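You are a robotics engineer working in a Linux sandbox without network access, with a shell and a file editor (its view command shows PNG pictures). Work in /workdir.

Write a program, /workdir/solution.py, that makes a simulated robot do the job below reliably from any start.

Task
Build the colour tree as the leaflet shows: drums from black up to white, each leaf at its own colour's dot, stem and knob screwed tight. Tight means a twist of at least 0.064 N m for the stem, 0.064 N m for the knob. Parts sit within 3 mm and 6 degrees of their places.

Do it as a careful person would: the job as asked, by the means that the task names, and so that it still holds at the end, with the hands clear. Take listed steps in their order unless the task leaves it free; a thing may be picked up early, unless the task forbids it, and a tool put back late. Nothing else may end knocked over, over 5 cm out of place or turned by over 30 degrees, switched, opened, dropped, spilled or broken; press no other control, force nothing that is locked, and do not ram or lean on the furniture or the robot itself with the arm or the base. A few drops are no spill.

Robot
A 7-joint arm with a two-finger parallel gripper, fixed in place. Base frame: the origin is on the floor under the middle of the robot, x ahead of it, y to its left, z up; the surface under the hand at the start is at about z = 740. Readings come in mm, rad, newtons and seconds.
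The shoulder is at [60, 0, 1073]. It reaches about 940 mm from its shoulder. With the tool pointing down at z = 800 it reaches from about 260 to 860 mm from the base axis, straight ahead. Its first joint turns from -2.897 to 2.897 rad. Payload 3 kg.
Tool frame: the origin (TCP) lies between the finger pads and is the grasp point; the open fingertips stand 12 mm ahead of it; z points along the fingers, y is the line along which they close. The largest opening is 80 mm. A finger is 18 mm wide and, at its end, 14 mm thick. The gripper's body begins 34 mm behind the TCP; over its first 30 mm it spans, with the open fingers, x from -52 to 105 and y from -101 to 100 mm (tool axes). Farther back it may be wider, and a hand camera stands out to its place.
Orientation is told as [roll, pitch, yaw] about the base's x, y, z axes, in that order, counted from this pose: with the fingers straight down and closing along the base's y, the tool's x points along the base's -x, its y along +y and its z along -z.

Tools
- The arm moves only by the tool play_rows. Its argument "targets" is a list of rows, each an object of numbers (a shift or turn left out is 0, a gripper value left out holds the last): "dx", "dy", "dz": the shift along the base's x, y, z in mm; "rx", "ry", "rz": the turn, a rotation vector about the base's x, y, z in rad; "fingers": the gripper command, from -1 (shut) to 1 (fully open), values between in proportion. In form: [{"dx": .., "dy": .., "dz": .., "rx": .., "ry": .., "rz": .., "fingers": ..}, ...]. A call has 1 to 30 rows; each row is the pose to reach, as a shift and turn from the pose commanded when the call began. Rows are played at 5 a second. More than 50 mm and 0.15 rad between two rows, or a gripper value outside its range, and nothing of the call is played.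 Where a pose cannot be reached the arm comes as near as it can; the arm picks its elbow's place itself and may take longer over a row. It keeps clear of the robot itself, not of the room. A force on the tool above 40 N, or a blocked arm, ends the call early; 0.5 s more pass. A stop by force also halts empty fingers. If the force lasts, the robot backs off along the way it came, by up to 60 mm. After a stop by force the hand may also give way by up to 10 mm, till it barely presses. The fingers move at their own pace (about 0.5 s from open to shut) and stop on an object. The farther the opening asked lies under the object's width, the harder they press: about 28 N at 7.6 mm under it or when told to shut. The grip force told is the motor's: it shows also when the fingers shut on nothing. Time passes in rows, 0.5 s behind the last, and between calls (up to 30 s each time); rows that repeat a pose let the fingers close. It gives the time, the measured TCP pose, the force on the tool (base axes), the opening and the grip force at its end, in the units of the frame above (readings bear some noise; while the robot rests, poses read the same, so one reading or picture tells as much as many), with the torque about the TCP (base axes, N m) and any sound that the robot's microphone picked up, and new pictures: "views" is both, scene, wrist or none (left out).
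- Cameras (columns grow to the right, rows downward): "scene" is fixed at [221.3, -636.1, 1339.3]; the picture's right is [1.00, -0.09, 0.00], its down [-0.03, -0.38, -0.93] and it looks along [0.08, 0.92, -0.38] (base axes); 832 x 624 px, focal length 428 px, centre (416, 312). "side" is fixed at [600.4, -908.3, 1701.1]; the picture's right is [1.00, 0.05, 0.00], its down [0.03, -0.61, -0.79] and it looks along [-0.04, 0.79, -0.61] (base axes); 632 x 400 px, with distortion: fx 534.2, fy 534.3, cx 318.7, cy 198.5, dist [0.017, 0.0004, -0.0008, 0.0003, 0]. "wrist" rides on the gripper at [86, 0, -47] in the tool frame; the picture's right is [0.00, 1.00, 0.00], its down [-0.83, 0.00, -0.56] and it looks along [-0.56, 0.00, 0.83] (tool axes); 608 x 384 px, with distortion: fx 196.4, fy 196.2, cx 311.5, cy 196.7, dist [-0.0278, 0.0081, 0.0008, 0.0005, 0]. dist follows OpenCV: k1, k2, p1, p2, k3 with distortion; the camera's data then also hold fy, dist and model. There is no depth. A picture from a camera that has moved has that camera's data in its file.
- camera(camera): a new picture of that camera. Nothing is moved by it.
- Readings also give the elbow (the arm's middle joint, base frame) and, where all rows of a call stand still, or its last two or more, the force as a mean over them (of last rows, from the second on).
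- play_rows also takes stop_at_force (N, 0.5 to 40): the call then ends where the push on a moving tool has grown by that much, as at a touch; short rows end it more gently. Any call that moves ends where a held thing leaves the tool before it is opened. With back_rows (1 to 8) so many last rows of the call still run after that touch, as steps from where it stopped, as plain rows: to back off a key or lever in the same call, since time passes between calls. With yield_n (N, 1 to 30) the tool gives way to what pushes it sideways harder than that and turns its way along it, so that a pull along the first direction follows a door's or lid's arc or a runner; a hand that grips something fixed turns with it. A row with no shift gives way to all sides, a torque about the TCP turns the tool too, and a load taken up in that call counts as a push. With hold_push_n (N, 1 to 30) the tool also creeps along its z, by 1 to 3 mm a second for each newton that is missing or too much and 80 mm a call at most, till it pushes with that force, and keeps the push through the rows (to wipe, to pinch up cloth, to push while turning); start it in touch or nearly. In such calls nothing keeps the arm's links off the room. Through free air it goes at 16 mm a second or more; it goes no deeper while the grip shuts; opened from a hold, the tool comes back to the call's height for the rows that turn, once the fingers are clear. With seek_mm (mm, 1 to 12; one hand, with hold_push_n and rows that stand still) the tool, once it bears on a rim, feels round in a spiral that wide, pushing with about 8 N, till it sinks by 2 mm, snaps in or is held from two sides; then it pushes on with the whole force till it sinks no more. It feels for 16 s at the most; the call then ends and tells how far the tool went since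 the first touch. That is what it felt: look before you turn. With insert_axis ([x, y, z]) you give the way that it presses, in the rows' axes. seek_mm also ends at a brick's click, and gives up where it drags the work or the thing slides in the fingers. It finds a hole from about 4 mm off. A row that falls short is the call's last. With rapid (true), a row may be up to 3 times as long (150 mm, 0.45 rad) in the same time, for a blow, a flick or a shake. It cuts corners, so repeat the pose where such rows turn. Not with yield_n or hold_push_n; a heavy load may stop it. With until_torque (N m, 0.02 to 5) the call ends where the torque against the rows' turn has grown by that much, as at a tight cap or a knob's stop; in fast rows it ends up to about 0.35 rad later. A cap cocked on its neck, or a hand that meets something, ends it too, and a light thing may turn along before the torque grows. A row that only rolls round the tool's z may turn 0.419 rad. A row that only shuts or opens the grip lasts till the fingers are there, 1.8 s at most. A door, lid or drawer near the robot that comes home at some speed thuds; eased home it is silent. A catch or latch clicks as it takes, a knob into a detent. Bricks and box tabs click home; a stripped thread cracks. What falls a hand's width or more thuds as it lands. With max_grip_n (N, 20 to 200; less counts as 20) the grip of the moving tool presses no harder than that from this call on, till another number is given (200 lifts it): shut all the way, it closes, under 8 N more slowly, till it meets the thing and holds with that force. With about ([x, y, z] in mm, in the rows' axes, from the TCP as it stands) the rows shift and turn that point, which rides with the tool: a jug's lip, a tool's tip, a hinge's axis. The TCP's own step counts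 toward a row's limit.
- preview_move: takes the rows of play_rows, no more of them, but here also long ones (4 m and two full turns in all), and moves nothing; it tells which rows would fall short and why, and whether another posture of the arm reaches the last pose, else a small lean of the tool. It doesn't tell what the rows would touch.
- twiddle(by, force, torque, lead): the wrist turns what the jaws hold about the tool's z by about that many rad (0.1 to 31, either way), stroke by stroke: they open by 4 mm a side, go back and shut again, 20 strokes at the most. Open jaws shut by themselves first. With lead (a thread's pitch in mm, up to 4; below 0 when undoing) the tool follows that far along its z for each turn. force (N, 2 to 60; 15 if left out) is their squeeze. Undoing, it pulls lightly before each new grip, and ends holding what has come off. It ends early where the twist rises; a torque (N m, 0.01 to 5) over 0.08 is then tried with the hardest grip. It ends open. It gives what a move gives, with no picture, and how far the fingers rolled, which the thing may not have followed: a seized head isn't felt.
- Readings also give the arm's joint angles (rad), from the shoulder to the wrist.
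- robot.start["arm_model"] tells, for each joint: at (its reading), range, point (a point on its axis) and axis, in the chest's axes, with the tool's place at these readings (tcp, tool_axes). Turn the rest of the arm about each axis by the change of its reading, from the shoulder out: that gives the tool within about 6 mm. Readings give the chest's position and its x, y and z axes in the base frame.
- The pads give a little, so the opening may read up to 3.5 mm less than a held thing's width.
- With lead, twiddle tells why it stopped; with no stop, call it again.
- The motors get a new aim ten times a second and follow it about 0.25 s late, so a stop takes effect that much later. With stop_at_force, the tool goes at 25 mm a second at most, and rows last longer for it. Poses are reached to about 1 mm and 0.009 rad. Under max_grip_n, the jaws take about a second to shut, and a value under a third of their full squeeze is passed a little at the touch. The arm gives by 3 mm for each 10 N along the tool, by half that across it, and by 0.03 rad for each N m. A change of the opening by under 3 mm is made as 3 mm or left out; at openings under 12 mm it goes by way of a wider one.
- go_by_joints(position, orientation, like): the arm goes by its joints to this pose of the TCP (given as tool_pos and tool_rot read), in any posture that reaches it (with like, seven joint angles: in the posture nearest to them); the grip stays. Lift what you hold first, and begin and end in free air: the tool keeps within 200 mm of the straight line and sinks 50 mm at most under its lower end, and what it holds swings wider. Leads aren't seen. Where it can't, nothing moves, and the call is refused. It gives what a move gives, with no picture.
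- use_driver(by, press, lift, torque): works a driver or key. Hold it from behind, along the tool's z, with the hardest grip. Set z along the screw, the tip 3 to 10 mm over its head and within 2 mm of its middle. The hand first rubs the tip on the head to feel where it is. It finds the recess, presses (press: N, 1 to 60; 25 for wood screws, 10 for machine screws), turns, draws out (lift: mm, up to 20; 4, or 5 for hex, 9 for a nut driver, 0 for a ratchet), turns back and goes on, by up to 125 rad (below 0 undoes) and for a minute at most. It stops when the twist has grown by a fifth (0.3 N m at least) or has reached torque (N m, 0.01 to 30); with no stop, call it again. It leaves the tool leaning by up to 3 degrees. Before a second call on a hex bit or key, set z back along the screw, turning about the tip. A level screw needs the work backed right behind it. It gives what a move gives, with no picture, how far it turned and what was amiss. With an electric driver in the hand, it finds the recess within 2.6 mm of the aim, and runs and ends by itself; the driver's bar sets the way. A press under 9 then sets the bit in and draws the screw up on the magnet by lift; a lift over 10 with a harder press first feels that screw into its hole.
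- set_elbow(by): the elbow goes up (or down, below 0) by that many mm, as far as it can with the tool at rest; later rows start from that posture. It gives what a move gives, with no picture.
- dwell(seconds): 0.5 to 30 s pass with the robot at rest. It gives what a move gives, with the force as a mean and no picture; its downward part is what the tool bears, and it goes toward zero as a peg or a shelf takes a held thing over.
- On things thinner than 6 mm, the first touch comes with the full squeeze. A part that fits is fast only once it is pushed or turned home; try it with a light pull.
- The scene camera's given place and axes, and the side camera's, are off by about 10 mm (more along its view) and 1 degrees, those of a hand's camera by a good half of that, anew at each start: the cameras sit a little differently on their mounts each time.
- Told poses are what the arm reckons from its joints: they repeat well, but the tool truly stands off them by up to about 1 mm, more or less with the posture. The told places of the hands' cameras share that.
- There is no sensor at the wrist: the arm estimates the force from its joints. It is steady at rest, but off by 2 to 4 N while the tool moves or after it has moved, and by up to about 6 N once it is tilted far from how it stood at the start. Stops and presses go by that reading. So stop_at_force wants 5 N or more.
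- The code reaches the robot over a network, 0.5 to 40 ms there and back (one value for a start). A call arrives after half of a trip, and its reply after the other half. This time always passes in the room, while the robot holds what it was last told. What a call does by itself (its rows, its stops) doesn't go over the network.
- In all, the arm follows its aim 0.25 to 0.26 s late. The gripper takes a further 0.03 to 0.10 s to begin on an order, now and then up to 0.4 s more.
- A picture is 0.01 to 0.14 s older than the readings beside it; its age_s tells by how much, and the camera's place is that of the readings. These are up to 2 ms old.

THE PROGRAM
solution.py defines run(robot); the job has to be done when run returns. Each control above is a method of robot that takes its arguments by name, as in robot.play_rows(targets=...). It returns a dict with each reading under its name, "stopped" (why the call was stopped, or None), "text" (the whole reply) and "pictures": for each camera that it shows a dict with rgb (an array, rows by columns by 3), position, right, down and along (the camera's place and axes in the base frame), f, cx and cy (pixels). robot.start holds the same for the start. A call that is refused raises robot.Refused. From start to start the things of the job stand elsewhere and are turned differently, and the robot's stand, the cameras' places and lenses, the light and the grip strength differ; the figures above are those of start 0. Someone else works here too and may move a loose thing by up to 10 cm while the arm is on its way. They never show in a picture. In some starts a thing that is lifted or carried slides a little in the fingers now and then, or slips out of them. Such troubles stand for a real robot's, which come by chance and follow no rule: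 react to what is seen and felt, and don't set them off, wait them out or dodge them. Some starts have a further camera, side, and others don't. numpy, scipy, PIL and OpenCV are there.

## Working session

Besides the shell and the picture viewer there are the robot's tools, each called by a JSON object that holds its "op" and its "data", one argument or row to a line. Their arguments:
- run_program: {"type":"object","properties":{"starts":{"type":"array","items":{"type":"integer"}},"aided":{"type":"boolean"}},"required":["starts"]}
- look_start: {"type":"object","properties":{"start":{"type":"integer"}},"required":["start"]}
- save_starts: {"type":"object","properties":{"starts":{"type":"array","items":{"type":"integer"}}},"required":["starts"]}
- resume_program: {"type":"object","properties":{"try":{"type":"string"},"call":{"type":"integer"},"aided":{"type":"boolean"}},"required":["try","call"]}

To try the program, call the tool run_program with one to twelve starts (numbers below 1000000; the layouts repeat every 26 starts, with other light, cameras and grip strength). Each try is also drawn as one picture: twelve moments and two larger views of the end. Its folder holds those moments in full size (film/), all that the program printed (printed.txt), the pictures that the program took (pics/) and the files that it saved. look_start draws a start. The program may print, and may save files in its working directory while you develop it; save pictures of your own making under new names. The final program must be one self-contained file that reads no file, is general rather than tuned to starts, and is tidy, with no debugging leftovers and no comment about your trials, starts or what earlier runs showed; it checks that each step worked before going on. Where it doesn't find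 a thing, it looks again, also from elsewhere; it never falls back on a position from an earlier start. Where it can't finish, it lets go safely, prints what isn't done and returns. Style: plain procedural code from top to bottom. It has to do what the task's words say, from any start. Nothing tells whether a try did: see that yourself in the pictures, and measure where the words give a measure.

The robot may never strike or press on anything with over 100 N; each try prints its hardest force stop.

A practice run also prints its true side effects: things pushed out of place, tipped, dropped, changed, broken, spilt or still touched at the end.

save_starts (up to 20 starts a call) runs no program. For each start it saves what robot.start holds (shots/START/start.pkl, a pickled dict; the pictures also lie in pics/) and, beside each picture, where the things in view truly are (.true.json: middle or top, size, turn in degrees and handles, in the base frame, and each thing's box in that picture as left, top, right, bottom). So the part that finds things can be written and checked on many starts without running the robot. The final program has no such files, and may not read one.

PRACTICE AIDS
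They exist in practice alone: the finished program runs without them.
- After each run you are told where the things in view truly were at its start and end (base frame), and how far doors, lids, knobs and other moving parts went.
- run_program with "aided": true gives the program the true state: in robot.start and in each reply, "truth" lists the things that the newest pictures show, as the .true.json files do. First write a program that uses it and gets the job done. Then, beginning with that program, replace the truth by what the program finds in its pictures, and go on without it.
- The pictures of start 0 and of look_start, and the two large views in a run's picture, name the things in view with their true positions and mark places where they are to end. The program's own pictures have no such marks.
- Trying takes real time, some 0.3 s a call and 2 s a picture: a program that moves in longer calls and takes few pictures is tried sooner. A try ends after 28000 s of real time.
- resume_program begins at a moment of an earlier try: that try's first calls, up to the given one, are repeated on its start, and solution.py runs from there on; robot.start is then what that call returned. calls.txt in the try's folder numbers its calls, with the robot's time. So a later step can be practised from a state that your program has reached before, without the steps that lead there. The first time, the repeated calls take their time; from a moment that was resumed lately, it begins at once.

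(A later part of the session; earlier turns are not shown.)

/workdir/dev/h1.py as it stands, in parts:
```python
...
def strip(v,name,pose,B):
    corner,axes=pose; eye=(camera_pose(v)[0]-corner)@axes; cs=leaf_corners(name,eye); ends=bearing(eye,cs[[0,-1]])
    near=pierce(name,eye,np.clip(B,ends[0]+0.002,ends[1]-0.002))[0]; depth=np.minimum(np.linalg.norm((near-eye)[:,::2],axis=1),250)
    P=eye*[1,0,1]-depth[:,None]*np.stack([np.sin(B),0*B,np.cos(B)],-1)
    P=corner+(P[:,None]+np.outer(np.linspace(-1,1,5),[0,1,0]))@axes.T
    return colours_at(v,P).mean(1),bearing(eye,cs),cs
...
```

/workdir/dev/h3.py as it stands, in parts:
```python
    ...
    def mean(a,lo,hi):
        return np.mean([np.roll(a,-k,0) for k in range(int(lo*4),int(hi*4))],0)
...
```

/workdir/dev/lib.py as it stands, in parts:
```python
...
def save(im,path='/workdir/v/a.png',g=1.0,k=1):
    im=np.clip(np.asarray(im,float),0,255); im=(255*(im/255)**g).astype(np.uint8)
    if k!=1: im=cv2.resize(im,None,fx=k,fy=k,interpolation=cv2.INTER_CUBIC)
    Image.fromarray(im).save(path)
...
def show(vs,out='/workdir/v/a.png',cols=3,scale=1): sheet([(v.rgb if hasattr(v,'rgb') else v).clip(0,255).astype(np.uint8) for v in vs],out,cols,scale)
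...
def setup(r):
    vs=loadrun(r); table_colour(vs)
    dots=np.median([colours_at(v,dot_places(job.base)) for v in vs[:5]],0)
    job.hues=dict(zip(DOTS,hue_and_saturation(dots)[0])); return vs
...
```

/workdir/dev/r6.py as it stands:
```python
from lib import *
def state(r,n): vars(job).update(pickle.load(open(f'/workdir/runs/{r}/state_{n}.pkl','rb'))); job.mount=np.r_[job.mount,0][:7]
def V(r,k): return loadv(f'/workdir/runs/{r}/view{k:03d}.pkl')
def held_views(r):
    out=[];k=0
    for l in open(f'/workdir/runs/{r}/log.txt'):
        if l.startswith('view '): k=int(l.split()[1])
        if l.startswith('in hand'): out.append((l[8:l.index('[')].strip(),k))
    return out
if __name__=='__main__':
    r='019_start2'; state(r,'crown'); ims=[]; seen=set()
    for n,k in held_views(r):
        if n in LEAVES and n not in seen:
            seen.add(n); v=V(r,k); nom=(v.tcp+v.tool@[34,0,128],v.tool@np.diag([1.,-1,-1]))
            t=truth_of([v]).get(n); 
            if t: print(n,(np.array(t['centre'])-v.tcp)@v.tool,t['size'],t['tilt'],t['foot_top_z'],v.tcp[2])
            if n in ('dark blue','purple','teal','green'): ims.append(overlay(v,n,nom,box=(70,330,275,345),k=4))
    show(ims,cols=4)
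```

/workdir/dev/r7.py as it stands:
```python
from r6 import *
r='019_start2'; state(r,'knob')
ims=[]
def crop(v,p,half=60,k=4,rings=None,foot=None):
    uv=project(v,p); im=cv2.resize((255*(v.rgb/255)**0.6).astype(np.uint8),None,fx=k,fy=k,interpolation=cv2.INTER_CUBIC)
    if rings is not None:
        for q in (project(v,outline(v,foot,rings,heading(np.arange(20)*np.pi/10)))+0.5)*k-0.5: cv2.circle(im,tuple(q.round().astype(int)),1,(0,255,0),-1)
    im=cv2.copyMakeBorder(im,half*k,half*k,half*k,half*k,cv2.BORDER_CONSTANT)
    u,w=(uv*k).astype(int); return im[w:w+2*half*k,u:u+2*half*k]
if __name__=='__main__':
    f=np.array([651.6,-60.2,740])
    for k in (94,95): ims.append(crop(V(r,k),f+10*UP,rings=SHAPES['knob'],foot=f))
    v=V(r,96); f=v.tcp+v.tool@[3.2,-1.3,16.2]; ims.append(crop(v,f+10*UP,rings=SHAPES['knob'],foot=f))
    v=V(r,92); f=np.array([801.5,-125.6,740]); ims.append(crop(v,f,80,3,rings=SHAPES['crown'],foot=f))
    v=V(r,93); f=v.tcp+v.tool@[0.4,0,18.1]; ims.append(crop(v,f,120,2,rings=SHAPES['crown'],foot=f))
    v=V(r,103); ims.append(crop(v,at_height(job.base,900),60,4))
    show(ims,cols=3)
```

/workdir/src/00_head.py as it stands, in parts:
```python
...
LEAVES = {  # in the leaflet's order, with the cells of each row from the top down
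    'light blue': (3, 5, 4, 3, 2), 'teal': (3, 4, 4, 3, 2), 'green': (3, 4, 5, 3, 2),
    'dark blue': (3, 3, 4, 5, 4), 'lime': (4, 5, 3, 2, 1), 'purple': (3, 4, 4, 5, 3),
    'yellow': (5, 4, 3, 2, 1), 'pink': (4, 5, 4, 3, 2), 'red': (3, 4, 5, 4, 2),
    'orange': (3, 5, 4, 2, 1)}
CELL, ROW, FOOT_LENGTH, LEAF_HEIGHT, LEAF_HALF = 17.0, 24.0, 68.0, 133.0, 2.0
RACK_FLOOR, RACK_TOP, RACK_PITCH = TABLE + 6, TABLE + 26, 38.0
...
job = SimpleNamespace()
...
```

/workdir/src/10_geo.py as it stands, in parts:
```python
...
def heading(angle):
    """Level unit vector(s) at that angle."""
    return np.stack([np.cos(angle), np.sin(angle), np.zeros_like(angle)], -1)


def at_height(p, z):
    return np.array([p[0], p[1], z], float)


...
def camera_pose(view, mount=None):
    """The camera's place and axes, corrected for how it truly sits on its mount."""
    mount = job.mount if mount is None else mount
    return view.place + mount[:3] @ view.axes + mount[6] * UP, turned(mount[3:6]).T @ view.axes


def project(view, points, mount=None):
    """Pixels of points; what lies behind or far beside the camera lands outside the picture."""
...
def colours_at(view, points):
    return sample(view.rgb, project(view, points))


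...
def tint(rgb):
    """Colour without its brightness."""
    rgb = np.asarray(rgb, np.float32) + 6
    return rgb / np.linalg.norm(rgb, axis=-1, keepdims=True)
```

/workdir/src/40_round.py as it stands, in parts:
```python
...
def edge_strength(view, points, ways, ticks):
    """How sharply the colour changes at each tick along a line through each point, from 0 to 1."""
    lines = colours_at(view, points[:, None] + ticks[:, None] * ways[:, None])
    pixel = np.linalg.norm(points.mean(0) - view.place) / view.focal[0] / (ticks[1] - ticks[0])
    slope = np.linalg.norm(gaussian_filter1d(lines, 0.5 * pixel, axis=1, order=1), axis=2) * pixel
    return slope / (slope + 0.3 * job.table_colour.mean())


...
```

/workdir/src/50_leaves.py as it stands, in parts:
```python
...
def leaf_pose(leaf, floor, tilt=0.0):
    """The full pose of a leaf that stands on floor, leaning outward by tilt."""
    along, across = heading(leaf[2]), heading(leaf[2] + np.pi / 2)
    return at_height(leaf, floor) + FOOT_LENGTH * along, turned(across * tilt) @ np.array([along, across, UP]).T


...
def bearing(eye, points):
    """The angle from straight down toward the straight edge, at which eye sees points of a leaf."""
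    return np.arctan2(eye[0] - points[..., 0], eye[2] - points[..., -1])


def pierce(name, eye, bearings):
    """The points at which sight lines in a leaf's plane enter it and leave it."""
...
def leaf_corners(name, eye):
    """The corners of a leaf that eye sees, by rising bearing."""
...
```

```bash
cd /workdir && grep -n -B1 "^true yellow" runs/024_start21/log.txt | grep view | head -4; grep -n -B1 "^true yellow" runs/024_start14/log.txt | grep view | head -4; cat dev/r10.py dev/h1.py dev/h4.py; grep "^leaf\|^plan\|^=====" runs/024_start19/log.txt | head -30 | cut -c1-140
```

```text
503-view 48
509-view 49
519-view 50
540-view 51
539-view 58
545-view 59
556-view 60
577-view 61
from r7 import *
def views_of(r,part):
    out=[];on=False
    for l in open(f'/workdir/runs/{r}/log.txt'):
        if l.startswith('====='): on=l.startswith('===== '+part)
        if on and l.startswith('view '): out.append(int(l.split()[1]))
    return out
def nominal(v): return (v.tcp+v.tool@[34,0,128],v.tool@np.diag([1.,-1,-1]))
if __name__=='__main__':
    ims=[]
    r='020_start4'; state(r,'mid grey drum'); v=V(r,views_of(r,'mid')[0]); f=np.array([225,350,740.]); ims.append(crop(v,f+12*UP,60,4,SHAPES['drum'],f))
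    r='020_start3'; state(r,'pale grey drum'); v=V(r,views_of(r,'pale')[2]); ims.append(crop(v,at_height(job.base,DOT_Z),120,2))
    n,p=dots_in(v,job.base); print((p-dot_places(job.base)[n])[:,:2].round(2).T)
    for r,n in (('020_start5','green'),('020_start10','red')):
        state(r,n)
        for k in views_of(r,n)[2:4]:
            v=V(r,k); ims.append(overlay(v,n,nominal(v),box=(85,325,192,432),k=2))
    show(ims,cols=3)
from r10 import *
import re,lib
lib.trace=lambda *a:None
def held_cases(runs):
    out=[]
    for r in runs:
        k=0;last=None
        for l in open(f'/workdir/runs/{r}/log.txt'):
            if l.startswith('view '): k=int(l.split()[1]); last=None
            if l.startswith('true'): last=l
            if l.startswith('in hand') and last:
                n=l[8:l.index('[')].strip()
                if n in LEAVES and n in last:
                    q=np.array(re.findall(r'\[([^\]]*)\]',last)[1].split(),float); tilt=int(last.split('tilt')[1].split()[0])
                    out.append((r,k,n,q,tilt))
    return out
def strip(v,name,pose,B):
    corner,axes=pose; eye=(camera_pose(v)[0]-corner)@axes; cs=leaf_corners(name,eye); ends=bearing(eye,cs[[0,-1]])
    near=pierce(name,eye,np.clip(B,ends[0]+0.002,ends[1]-0.002))[0]; depth=np.minimum(np.linalg.norm((near-eye)[:,::2],axis=1),250)
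    P=eye*[1,0,1]-depth[:,None]*np.stack([np.sin(B),0*B,np.cos(B)],-1)
    P=corner+(P[:,None]+np.outer(np.linspace(-1,1,5),[0,1,0]))@axes.T
    return colours_at(v,P).mean(1),bearing(eye,cs),cs
if __name__=='__main__':
    runs=['020_start5','020_start10','021_start9','021_start7','022_start11','022_start12','022_start8','022_start1']
    C=held_cases(runs); B=np.arange(0.12,1.2,0.0008); rows=[]
    for n in LEAVES:
        seen=set()
        for r,k,m,q,tilt in C[::-1]:
            if m!=n or r in seen: continue
            seen.add(r); v=V(r,k); job.mount=np.r_[v.mount,0][:7]
            pose=(v.tcp+v.tool@[34,0,q[2]],v.tool@np.diag([1.,-1,-1])); pose=fit_leaf_sideways(v,n,pose,True,4.)[0]
            line,b,cs=strip(v,n,pose,B); im=np.tile(255*(line/255)**0.7,(15,1,1)); im[:4]=0
            for x in b:
                i=int((x-B[0])/0.0008); im[:6,max(i-1,0):i+1]=255
            rows.append(im)
    save(np.concatenate(rows))
from h1 import *
log=[]
lib.trace=lambda *a:log.append(a)
res=[];rows=[]
for r in sorted(os.listdir('/workdir/runs')):
  if r[:3] not in sys.argv[1:]: continue
  out=[]
  for rr,k,n,q,tilt in held_cases([r]):
    v=V(r,k); d=v.place-(v.tcp+v.tool@CAMERA_IN_TOOL); v.place=v.place-d; job.mount=v.mount; job.base=v.base-np.r_[d[:2],0]
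    pose=(v.tcp+v.tool@[34,0,q[2]],v.tool@np.diag([1.,-1,-1])); p=find_leaf_end(v,n,pose); _,_,rough,e,c=log[-1]
    out.append(f'{n[:3]}{rough:.1f}/{e:.1f}({q[0]-34:.1f})'+('' if p is not None else 'X')); res.append((list(LEAVES).index(n),rough,e,c))
  print(r[-7:],' '.join(out))
res=np.array(res); ok=np.abs(res[:,2])<5
print(res[ok].mean(0),res[ok].std(0),res[:,3].min())
for i,n in enumerate(LEAVES): m=ok&(res[:,0]==i); print(n,res[m,1:].mean(0).round(2),res[m,1:].std(0).round(2))
===== stem 71.4
===== black drum 232.2
===== dark grey drum 264.9
===== mid grey drum 293.6
===== pale grey drum 324.1
===== white drum 415.6
===== light blue 444.8
leaf light blue [554.765 565.501  -2.105] [ 0.781  2.306 -6.304] 0.502 light blue
===== teal 480.5
leaf purple [776.511 223.725  -1.669] [-0.169  0.821 -6.28 ] 0.453 purple
plan purple [ -0.791  -0.252  -1.661  -0.003   0.057 -13.457  -0.193   0.048  -6.235] [39.122]
leaf teal [835.761 159.119  -2.649] [ 8.448  3.272 -6.277] 0.55 teal
leaf teal [836.69  159.502  -2.652] [ 0.929  0.383 -0.003] 0.521 teal
===== green 560.4
leaf green [456.363 623.093  -2.108] [ 1.664  3.875 -6.307] 0.524 green
leaf green [456.157 622.749  -2.108] [-0.205 -0.343  0.   ] 0.534 green
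===== dark blue 600.7
leaf dark blue [871.052  91.607  -2.643] [ 8.173  2.925 -6.271] 0.535 dark blue
leaf dark blue [877.616  95.02   -2.652] [ 6.564  3.413 -0.009] 0.512 dark blue
leaf dark blue [877.252  95.278  -2.649] [-0.364  0.258  0.003] 0.522 dark blue
leaf dark blue [0.    0.    0.    0.    0.    0.    0.085]
leaf dark blue [681.105 421.962  -1.59 ] [ 9.908 -8.321 -6.46 ] 0.179 orange
leaf dark blue [0.    0.    0.    0.    0.    0.    0.084]
leaf dark blue [677.774 428.118  -1.604] [ 6.5   -2.439 -6.421] 0.206 orange
leaf dark blue [0.    0.    0.    0.    0.    0.    0.084]
leaf dark blue [676.786 423.268  -1.49 ] [ 5.512 -7.289 -6.307] 0.219 orange
leaf dark blue [0.    0.    0.    0.    0.    0.    0.085]
leaf dark blue [680.362 422.951  -1.584] [11.165 -7.333 -6.454] 0.179 orange
leaf dark blue [0.    0.    0.    0.    0.    0.    0.085]
leaf dark blue [680.35  422.009  -1.59 ] [ 9.152 -8.275 -6.46 ] 0.178 orange
```

```bash
cd /workdir/dev && cat > y1.py <<'E'
from r10 import *
ims=[]
for r,k in (('024_start21',48),('024_start21',49),('024_start21',50),('024_start14',59),('024_start14',60)):
    v=V(r,k); ims.append(cv2.resize((255*(v.rgb[70:384,251:371]/255)**0.7).astype(np.uint8),None,fx=2.6,fy=2.6,interpolation=cv2.INTER_CUBIC))
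save(np.concatenate(ims,1))
E
python3 y1.py; cat r7.py | head -30
```

```text
from r6 import *
r='019_start2'; state(r,'knob')
ims=[]
def crop(v,p,half=60,k=4,rings=None,foot=None):
    uv=project(v,p); im=cv2.resize((255*(v.rgb/255)**0.6).astype(np.uint8),None,fx=k,fy=k,interpolation=cv2.INTER_CUBIC)
    if rings is not None:
        for q in (project(v,outline(v,foot,rings,heading(np.arange(20)*np.pi/10)))+0.5)*k-0.5: cv2.circle(im,tuple(q.round().astype(int)),1,(0,255,0),-1)
    im=cv2.copyMakeBorder(im,half*k,half*k,half*k,half*k,cv2.BORDER_CONSTANT)
    u,w=(uv*k).astype(int); return im[w:w+2*half*k,u:u+2*half*k]
if __name__=='__main__':
    f=np.array([651.6,-60.2,740])
    for k in (94,95): ims.append(crop(V(r,k),f+10*UP,rings=SHAPES['knob'],foot=f))
    v=V(r,96); f=v.tcp+v.tool@[3.2,-1.3,16.2]; ims.append(crop(v,f+10*UP,rings=SHAPES['knob'],foot=f))
    v=V(r,92); f=np.array([801.5,-125.6,740]); ims.append(crop(v,f,80,3,rings=SHAPES['crown'],foot=f))
    v=V(r,93); f=v.tcp+v.tool@[0.4,0,18.1]; ims.append(crop(v,f,120,2,rings=SHAPES['crown'],foot=f))
    v=V(r,103); ims.append(crop(v,at_height(job.base,900),60,4))
    show(ims,cols=3)
```

View /workdir/v/a.png

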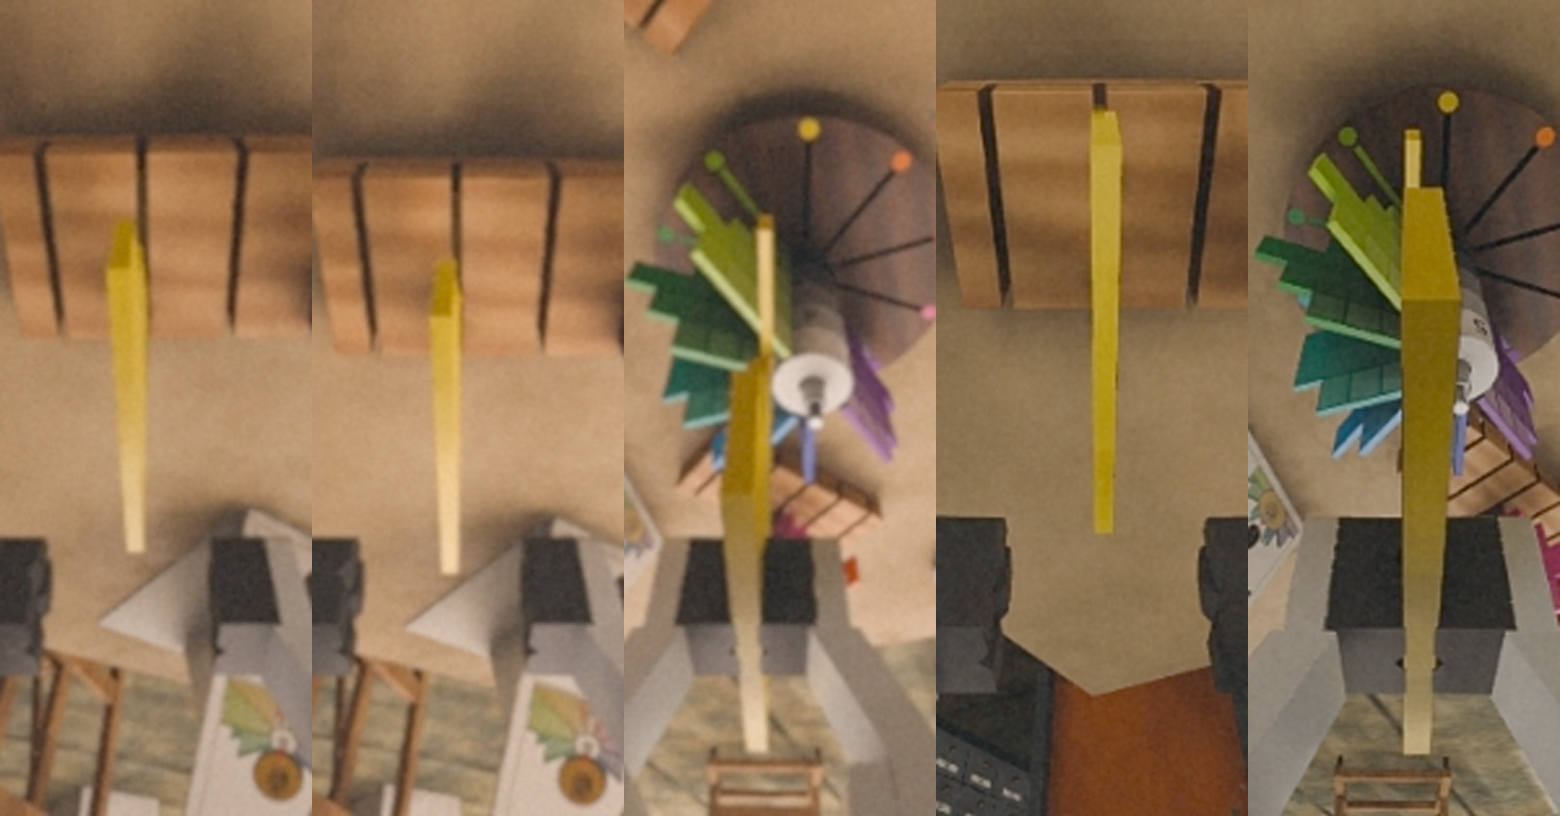

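```bash
cd /workdir/dev && cat > y2.py <<'E'
from r10 import *
import re,lib
lib.trace=lambda *a:None
def rack_cases(runs):
    out=[]
    for r in runs:
        k=0;last=None
        for l in open(f'/workdir/runs/{r}/log.txt'):
            if l.startswith('view '): k=int(l.split()[1]); last=None
            if l.startswith('true'): last=l
            if l.startswith('leaf') and last and l.count('[')==2:
                n=l[5:l.index('[')].strip()
                if n in last:
                    g=re.findall(r'\[([^\]]*)\]',last); q=np.array(g[1].split(),float); c=eval('['+g[0]+']')
                    if abs(c[2]-813)>1 or int(last.split('tilt')[1].split()[0])>1: continue
                    g=re.findall(r'\[([^\]]*)\]',l); seen=np.array(g[0].split(),float); d=np.array(g[1].split(),float)
                    out.append((r,k,n,q,seen,seen-d,c))
    return out
if __name__=='__main__':
    runs=[r for r in sorted(os.listdir('/workdir/runs')) if r[:3]=='024']
    C=rack_cases(runs); print(len(C))
    rows=[];errs=[]
    for r,k,n,q,seen,prior,c in C:
        v=V(r,k); job.mount=v.mount
        w=max(LEAVES[n]+(4,))*CELL
        e=(at_height(seen,0)+w/2*heading(seen[2])-at_height(c,0))@heading(seen[2]); errs.append((list(LEAVES).index(n),e))
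        if abs(e)>2.5: print(r,k,n,e.round(1))
        xs=np.arange(-30,100,0.2)
        P=at_height(seen,RACK_TOP)+xs[:,None]*heading(seen[2])
        rows.append(np.tile(np.mean([colours_at(v,P+y*heading(seen[2]+np.pi/2)) for y in (-22,-18,-14,14,18,22)],0),(4,1,1)))
    errs=np.array(errs); print(errs[:,1].mean(),errs[:,1].std())
    for i,n in enumerate(LEAVES): m=(errs[:,0]==i)&(abs(errs[:,1])<4); print(n,errs[m,1].mean().round(2),errs[m,1].std().round(2))
    im=np.concatenate(rows); im[:6,::50]=255
    v=V('024_start14',59); z=cv2.resize(v.rgb[85:205,240:380],None,fx=5,fy=5,interpolation=cv2.INTER_CUBIC)
    z=np.concatenate([z,np.zeros((max(0,len(im)-len(z)),700,3))])[:len(im)]
    save(np.concatenate([im,z],1),g=0.7)
E
python3 y2.py
```

```text
125
024_start14 58 yellow -2.6
024_start19 54 dark blue 5.9
024_start21 48 yellow 12.3
024_start21 49 yellow 12.5
-0.34787867424988606 1.8772676006029874
light blue -0.68 0.66
teal -0.89 0.47
green -0.54 0.64
dark blue -0.5 0.82
lime -0.22 0.5
purple -0.69 0.62
yellow -0.76 1.2
pink -0.47 0.53
red -0.73 0.67
orange -0.41 0.67
```

View /workdir/v/a.png

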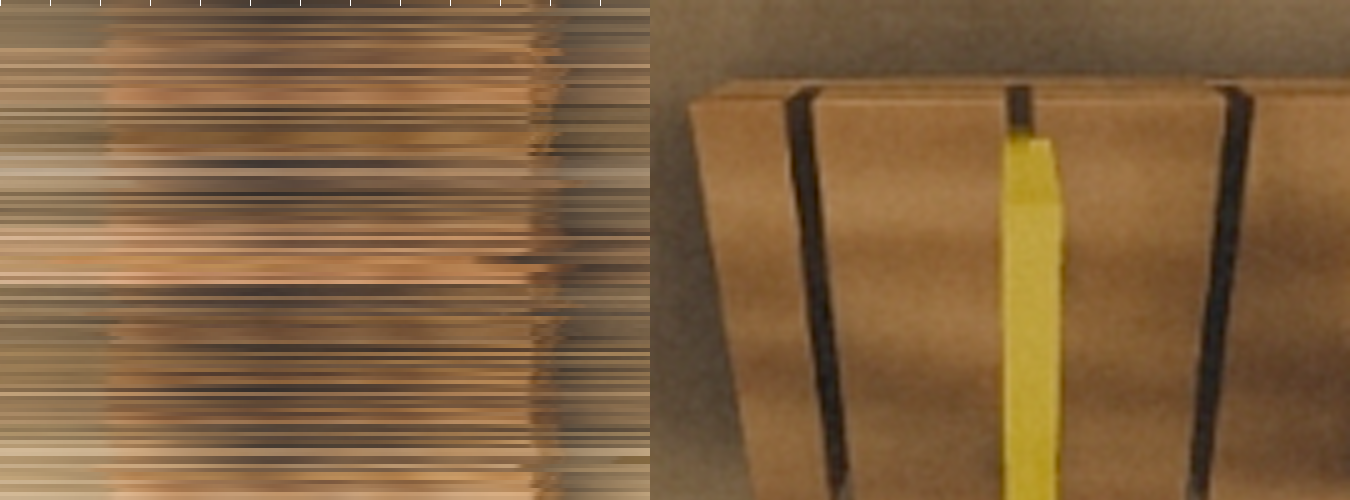

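```bash
cd /workdir/dev && cat > y3.py <<'E'
from r10 import *
from r7 import crop
ims=[]
for r,ks,p in (('024_start30',(42,46,47),(710,252,758)),('024_start19',(62,65,66),(716,388,761)),('024_start17',(21,25,26),(606,120,776))):
    for k in ks:
        v=V(r,k); job.mount=v.mount; ims.append(crop(v,np.array(p,float),75,3))
show(ims,cols=3)
E
python3 y3.py
```

```text
(no output)
```

View /workdir/v/a.png

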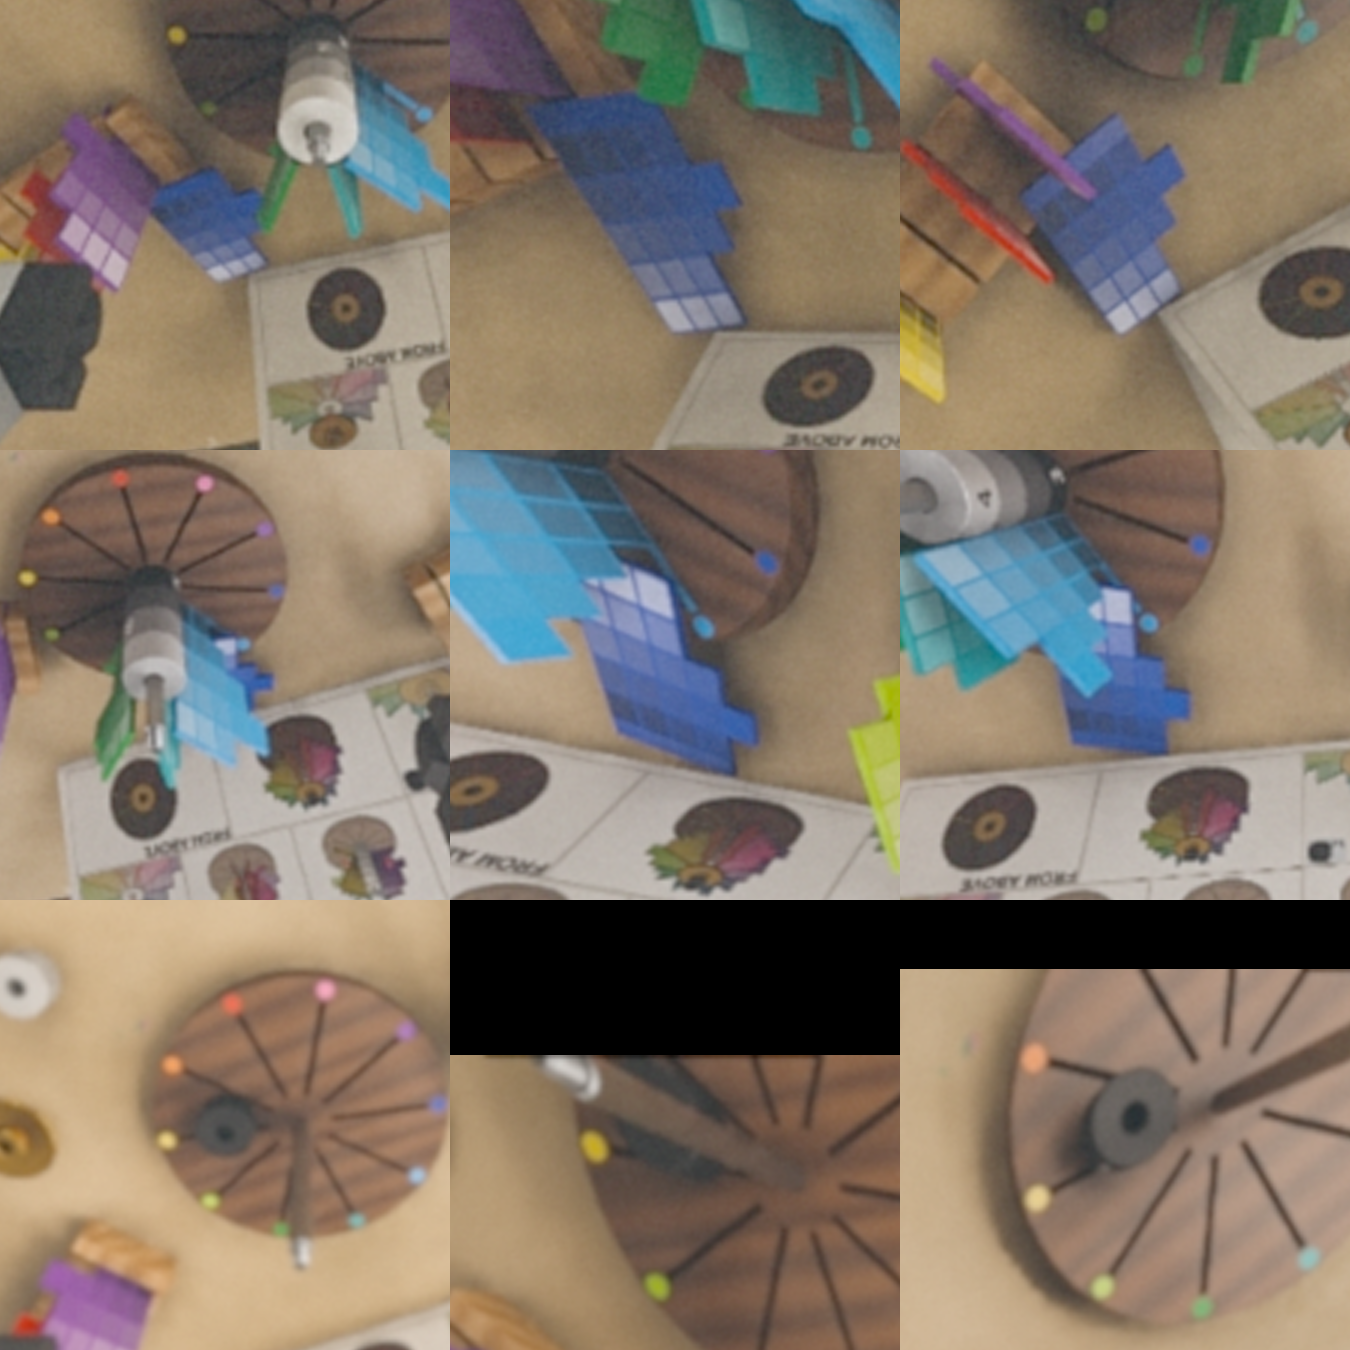

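```bash
cd /workdir && rm -rf dev/src_bak2 && cp -r src dev/src_bak2 && cd dev && cat > y4.py <<'E'
from y2 import *
def fit2(view, name, pose, reach, wr=0.5, ws=1.0):
    corner, axes = pose
    eye = (camera_pose(view)[0] - corner) @ axes
    corners = leaf_corners(name, eye)
    ends = bearing(eye, corners[[0, -1]])
    bearings = np.arange(ends[0] - 0.2, ends[1] + 0.2, 0.001)
    near = pierce(name, eye, np.clip(bearings, ends[0] + 0.002, ends[1] - 0.002))[0]
    depth = np.minimum(np.linalg.norm((near - eye)[:, ::2], axis=1), 250)
    points = eye * [1, 0, 1] - depth[:, None] * np.stack([np.sin(bearings), 0 * bearings, np.cos(bearings)], -1)
    def line_at(ys): return colours_at(view, corner + (points[:, None] + np.outer(ys, [0, 1, 0])) @ axes.T).mean(1)
    def edges_of(line):
        slope = np.linalg.norm(gaussian_filter1d(line, 3, axis=0, order=1), axis=1) * 5
        return slope / (slope + 0.1 * np.linalg.norm(gaussian_filter1d(line, 8, axis=0), axis=1) + 3)
    line = line_at([-0.9,0,0.9]); edges=edges_of(line)
    edges *= project(view, corner+points@axes.T)[:, 1] < view.rgb.shape[0] - 40
    clues = [0.5 * edges] * len(corners)
    strip=np.minimum(*[np.linalg.norm(line-line_at(s*np.array([5,6])),axis=1) for s in (-1,1)])
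    strip=gaussian_filter1d(strip/(strip+0.1*np.linalg.norm(line,axis=1)),8)
    for end, inward in ((0, 1), (-1, -1)):
        inside = inward * (bearings - ends[end])
        own = np.median(line[(inside > 0.04) & (inside < 0.12)], 0)
        alike = np.exp(-np.sum((tint(line) - tint(own)) ** 2, axis=1) / 0.13 ** 2)
        alike = gaussian_filter1d(alike * np.minimum(1, 2.2 * line.sum(1) / (own.sum() + 1)), 8)+ws*strip
        clues[end] = edges * (0.3 + 2 * np.clip(np.roll(alike, -16 * inward) - np.roll(alike, 16 * inward), 0, 1))
    shifts = np.arange(-reach, reach, 0.2)
    score = sum(np.interp(bearing(eye, point + np.outer(shifts, [1, 0])), bearings, clue)
                for point, clue in zip(corners, clues) if point[1] > 25)
    rims=corner+np.array([(x,y,20) for x in (-76.5,8) for y in (-22,-15,15,22)])@axes.T
    rack=edge_strength(view,rims,np.tile(axes[:,0],(8,1)),shifts).mean(0)
    rack=gaussian_filter1d(rack,5)
    tot=score+wr*2*rack
    pk=tot.argmax(); other=tot[np.abs(shifts-shifts[pk])>3].max()
    return shifts[pk],tot[pk]-other
runs=[r for r in sorted(os.listdir('/workdir/runs')) if r[:3] in ('023','024')]
C=rack_cases(runs); print(len(C))
D=[]
for r,k,n,q,seen,prior,c in C:
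    v=V(r,k); w=max(LEAVES[n]+(4,))*CELL
    e=(at_height(seen,0)+w/2*heading(seen[2])-at_height(c,0))@heading(seen[2])
    if r[:3]=='023': v.place=v.place
    D.append((r,k,n,v,np.array([*(seen[:2]-e*heading(seen[2])[:2]),seen[2]])))
last=None; TC={}
for r,k,n,v,t in D:
    if r not in TC: setup(r); TC[r]=job.table_colour
for wr,ws in ((0,0),(0,1),(1,0),(1,1),(2,1),(2,0),(1,2)):
    res=[]
    for r,k,n,v,t in D:
        job.mount=v.mount; job.table_colour=TC[r]
        for off in (-6,0,6):
            l=np.array([*(t[:2]+off*heading(t[2])[:2]),t[2]])
            s,m=fit2(v,n,leaf_pose(l,RACK_FLOOR),12.,wr,ws); res.append((s+off,m,list(LEAVES).index(n)))
    res=np.array(res); bad=np.abs(res[:,0]+0.5)>2.5
    print(wr,ws,'bad',bad.sum(),res[bad,2].astype(int),'mean %.2f sd %.2f'%(res[~bad,0].mean(),res[~bad,0].std()),'margins',np.percentile(res[~bad,1],[0,1,5,50]).round(2))
E
python3 y4.py
```

```text
266
0 0 bad 35 [0 0 0 2 2 2 2 2 2 4 4 4 4 4 4 7 7 7 7 7 7 9 9 9 9 9 9 4 4 6 6 6 6 6 6] mean -0.65 sd 0.90 margins [0.02 0.19 0.47 1.13]
0 1 bad 31 [0 0 0 2 2 2 4 4 4 4 4 4 7 7 7 7 7 9 9 9 9 9 4 4 6 6 6 6 6 1 6] mean -0.64 sd 0.92 margins [0.07 0.3  0.5  1.03]
1 0 bad 32 [0 0 0 2 2 2 2 2 2 4 4 4 4 4 4 7 7 7 7 7 7 9 9 9 9 9 9 4 4 6 6 6] mean -0.60 sd 0.86 margins [0.   0.34 0.63 1.31]
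1 1 bad 30 [0 0 0 2 2 2 4 4 4 4 4 4 7 7 7 7 7 7 9 9 9 9 9 9 4 4 6 6 6 6] mean -0.60 sd 0.90 margins [0.02 0.48 0.67 1.2 ]
2 1 bad 28 [0 0 0 2 2 2 4 4 4 4 4 4 7 7 7 7 7 7 9 9 9 9 9 9 6 6 6 6] mean -0.57 sd 0.89 margins [0.01 0.45 0.68 1.4 ]
2 0 bad 33 [0 0 0 2 2 2 2 2 2 4 4 4 4 4 4 7 7 7 7 7 7 9 9 9 9 9 9 6 6 6 6 6 6] mean -0.58 sd 0.86 margins [0.13 0.45 0.71 1.45]
1 2 bad 32 [0 0 0 2 2 2 4 4 4 4 4 4 7 7 7 7 7 7 9 9 9 9 9 9 4 4 6 6 6 7 6 8] mean -0.57 sd 0.90 margins [0.03 0.29 0.51 1.14]
```

```bash
cd /workdir/dev && sed -i 's/^for wr,ws in .*/for wr,ws in ((0,0),(1.5,1)):/; s/res.append((s+off,m,list(LEAVES).index(n)))/res.append((s+off,m,list(LEAVES).index(n)));(abs(s+off+0.5)>2.5) and print(wr,r,k,n,off,round(s+off,1),round(m,2))/' y4.py && python3 y4.py | awk '{printf "%s | ",$0} NR%3==0{print ""}'
```

```text
266 | 0 023_start16 34 light blue -6 3.0 1.11 | 0 023_start16 34 light blue 0 3.0 1.07 | 
0 023_start16 34 light blue 6 3.0 1.07 | 0 023_start16 38 green -6 -9.8 0.06 | 0 023_start16 38 green 0 -9.8 0.15 | 
0 023_start16 38 green 6 -6.0 0.04 | 0 023_start16 49 green -6 2.2 1.46 | 0 023_start16 49 green 0 2.2 1.44 | 
0 023_start16 49 green 6 2.2 1.37 | 0 023_start16 54 lime -6 3.2 1.18 | 0 023_start16 54 lime 0 2.8 0.91 | 
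0 023_start16 54 lime 6 2.8 0.86 | 0 023_start16 55 lime -6 2.4 1.11 | 0 023_start16 55 lime 0 2.4 1.12 | 
0 023_start16 55 lime 6 2.4 1.1 | 0 023_start16 61 pink -6 2.4 0.62 | 0 023_start16 61 pink 0 2.6 0.26 | 
0 023_start16 61 pink 6 2.6 0.59 | 0 023_start16 62 pink -6 2.2 0.7 | 0 023_start16 62 pink 0 2.2 0.7 | 
0 023_start16 62 pink 6 2.2 0.71 | 0 023_start16 66 orange -6 2.6 0.57 | 0 023_start16 66 orange 0 2.6 0.41 | 
0 023_start16 66 orange 6 2.4 0.65 | 0 023_start16 67 orange -6 2.6 0.79 | 0 023_start16 67 orange 0 2.6 0.8 | 
0 023_start16 67 orange 6 2.6 0.77 | 0 023_start22 45 lime -6 -3.2 0.72 | 0 023_start22 45 lime 0 -3.8 0.9 | 
0 023_start22 49 yellow 0 11.6 0.05 | 0 023_start22 49 yellow 6 11.8 0.03 | 0 024_start21 48 yellow -6 4.8 0.03 | 
0 024_start21 48 yellow 6 14.6 0.09 | 0 024_start21 49 yellow 6 16.8 0.05 | 0 024_start21 65 yellow -6 -18.0 0.03 | 
0 0 bad 35 [0 0 0 2 2 2 2 2 2 4 4 4 4 4 4 7 7 7 7 7 7 9 9 9 9 9 9 4 4 6 6 6 6 6 6] mean -0.65 sd 0.90 margins [0.02 0.19 0.47 1.13] | 1.5 023_start16 34 light blue -6 3.0 1.22 | 1.5 023_start16 34 light blue 0 3.0 1.17 | 
1.5 023_start16 34 light blue 6 3.0 1.18 | 1.5 023_start16 38 green -6 -9.8 0.06 | 1.5 023_start16 38 green 0 -9.8 0.13 | 
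1.5 023_start16 38 green 6 2.8 0.11 | 1.5 023_start16 54 lime -6 3.0 1.39 | 1.5 023_start16 54 lime 0 2.8 1.11 | 
1.5 023_start16 54 lime 6 2.8 1.1 | 1.5 023_start16 55 lime -6 2.4 1.33 | 1.5 023_start16 55 lime 0 2.4 1.34 | 
1.5 023_start16 55 lime 6 2.4 1.32 | 1.5 023_start16 61 pink -6 2.6 1.11 | 1.5 023_start16 61 pink 0 2.6 0.74 | 
1.5 023_start16 61 pink 6 2.6 1.11 | 1.5 023_start16 62 pink -6 2.2 1.26 | 1.5 023_start16 62 pink 0 2.2 1.26 | 
1.5 023_start16 62 pink 6 2.2 1.25 | 1.5 023_start16 66 orange -6 2.4 1.26 | 1.5 023_start16 66 orange 0 2.4 0.96 | 
1.5 023_start16 66 orange 6 2.4 1.34 | 1.5 023_start16 67 orange -6 2.6 1.34 | 1.5 023_start16 67 orange 0 2.6 1.35 | 
1.5 023_start16 67 orange 6 2.6 1.32 | 1.5 023_start22 45 lime -6 -3.0 0.8 | 1.5 023_start22 45 lime 0 -3.8 0.9 | 
1.5 023_start22 49 yellow 6 -3.4 0.96 | 1.5 024_start21 65 yellow 6 5.8 0.05 | 1.5 024_start21 66 yellow 6 5.8 0.13 | 
1.5 1 bad 29 [0 0 0 2 2 2 4 4 4 4 4 4 7 7 7 7 7 7 9 9 9 9 9 9 4 4 6 6 6] mean -0.58 sd 0.89 margins [0.   0.46 0.68 1.3 ] | 
```

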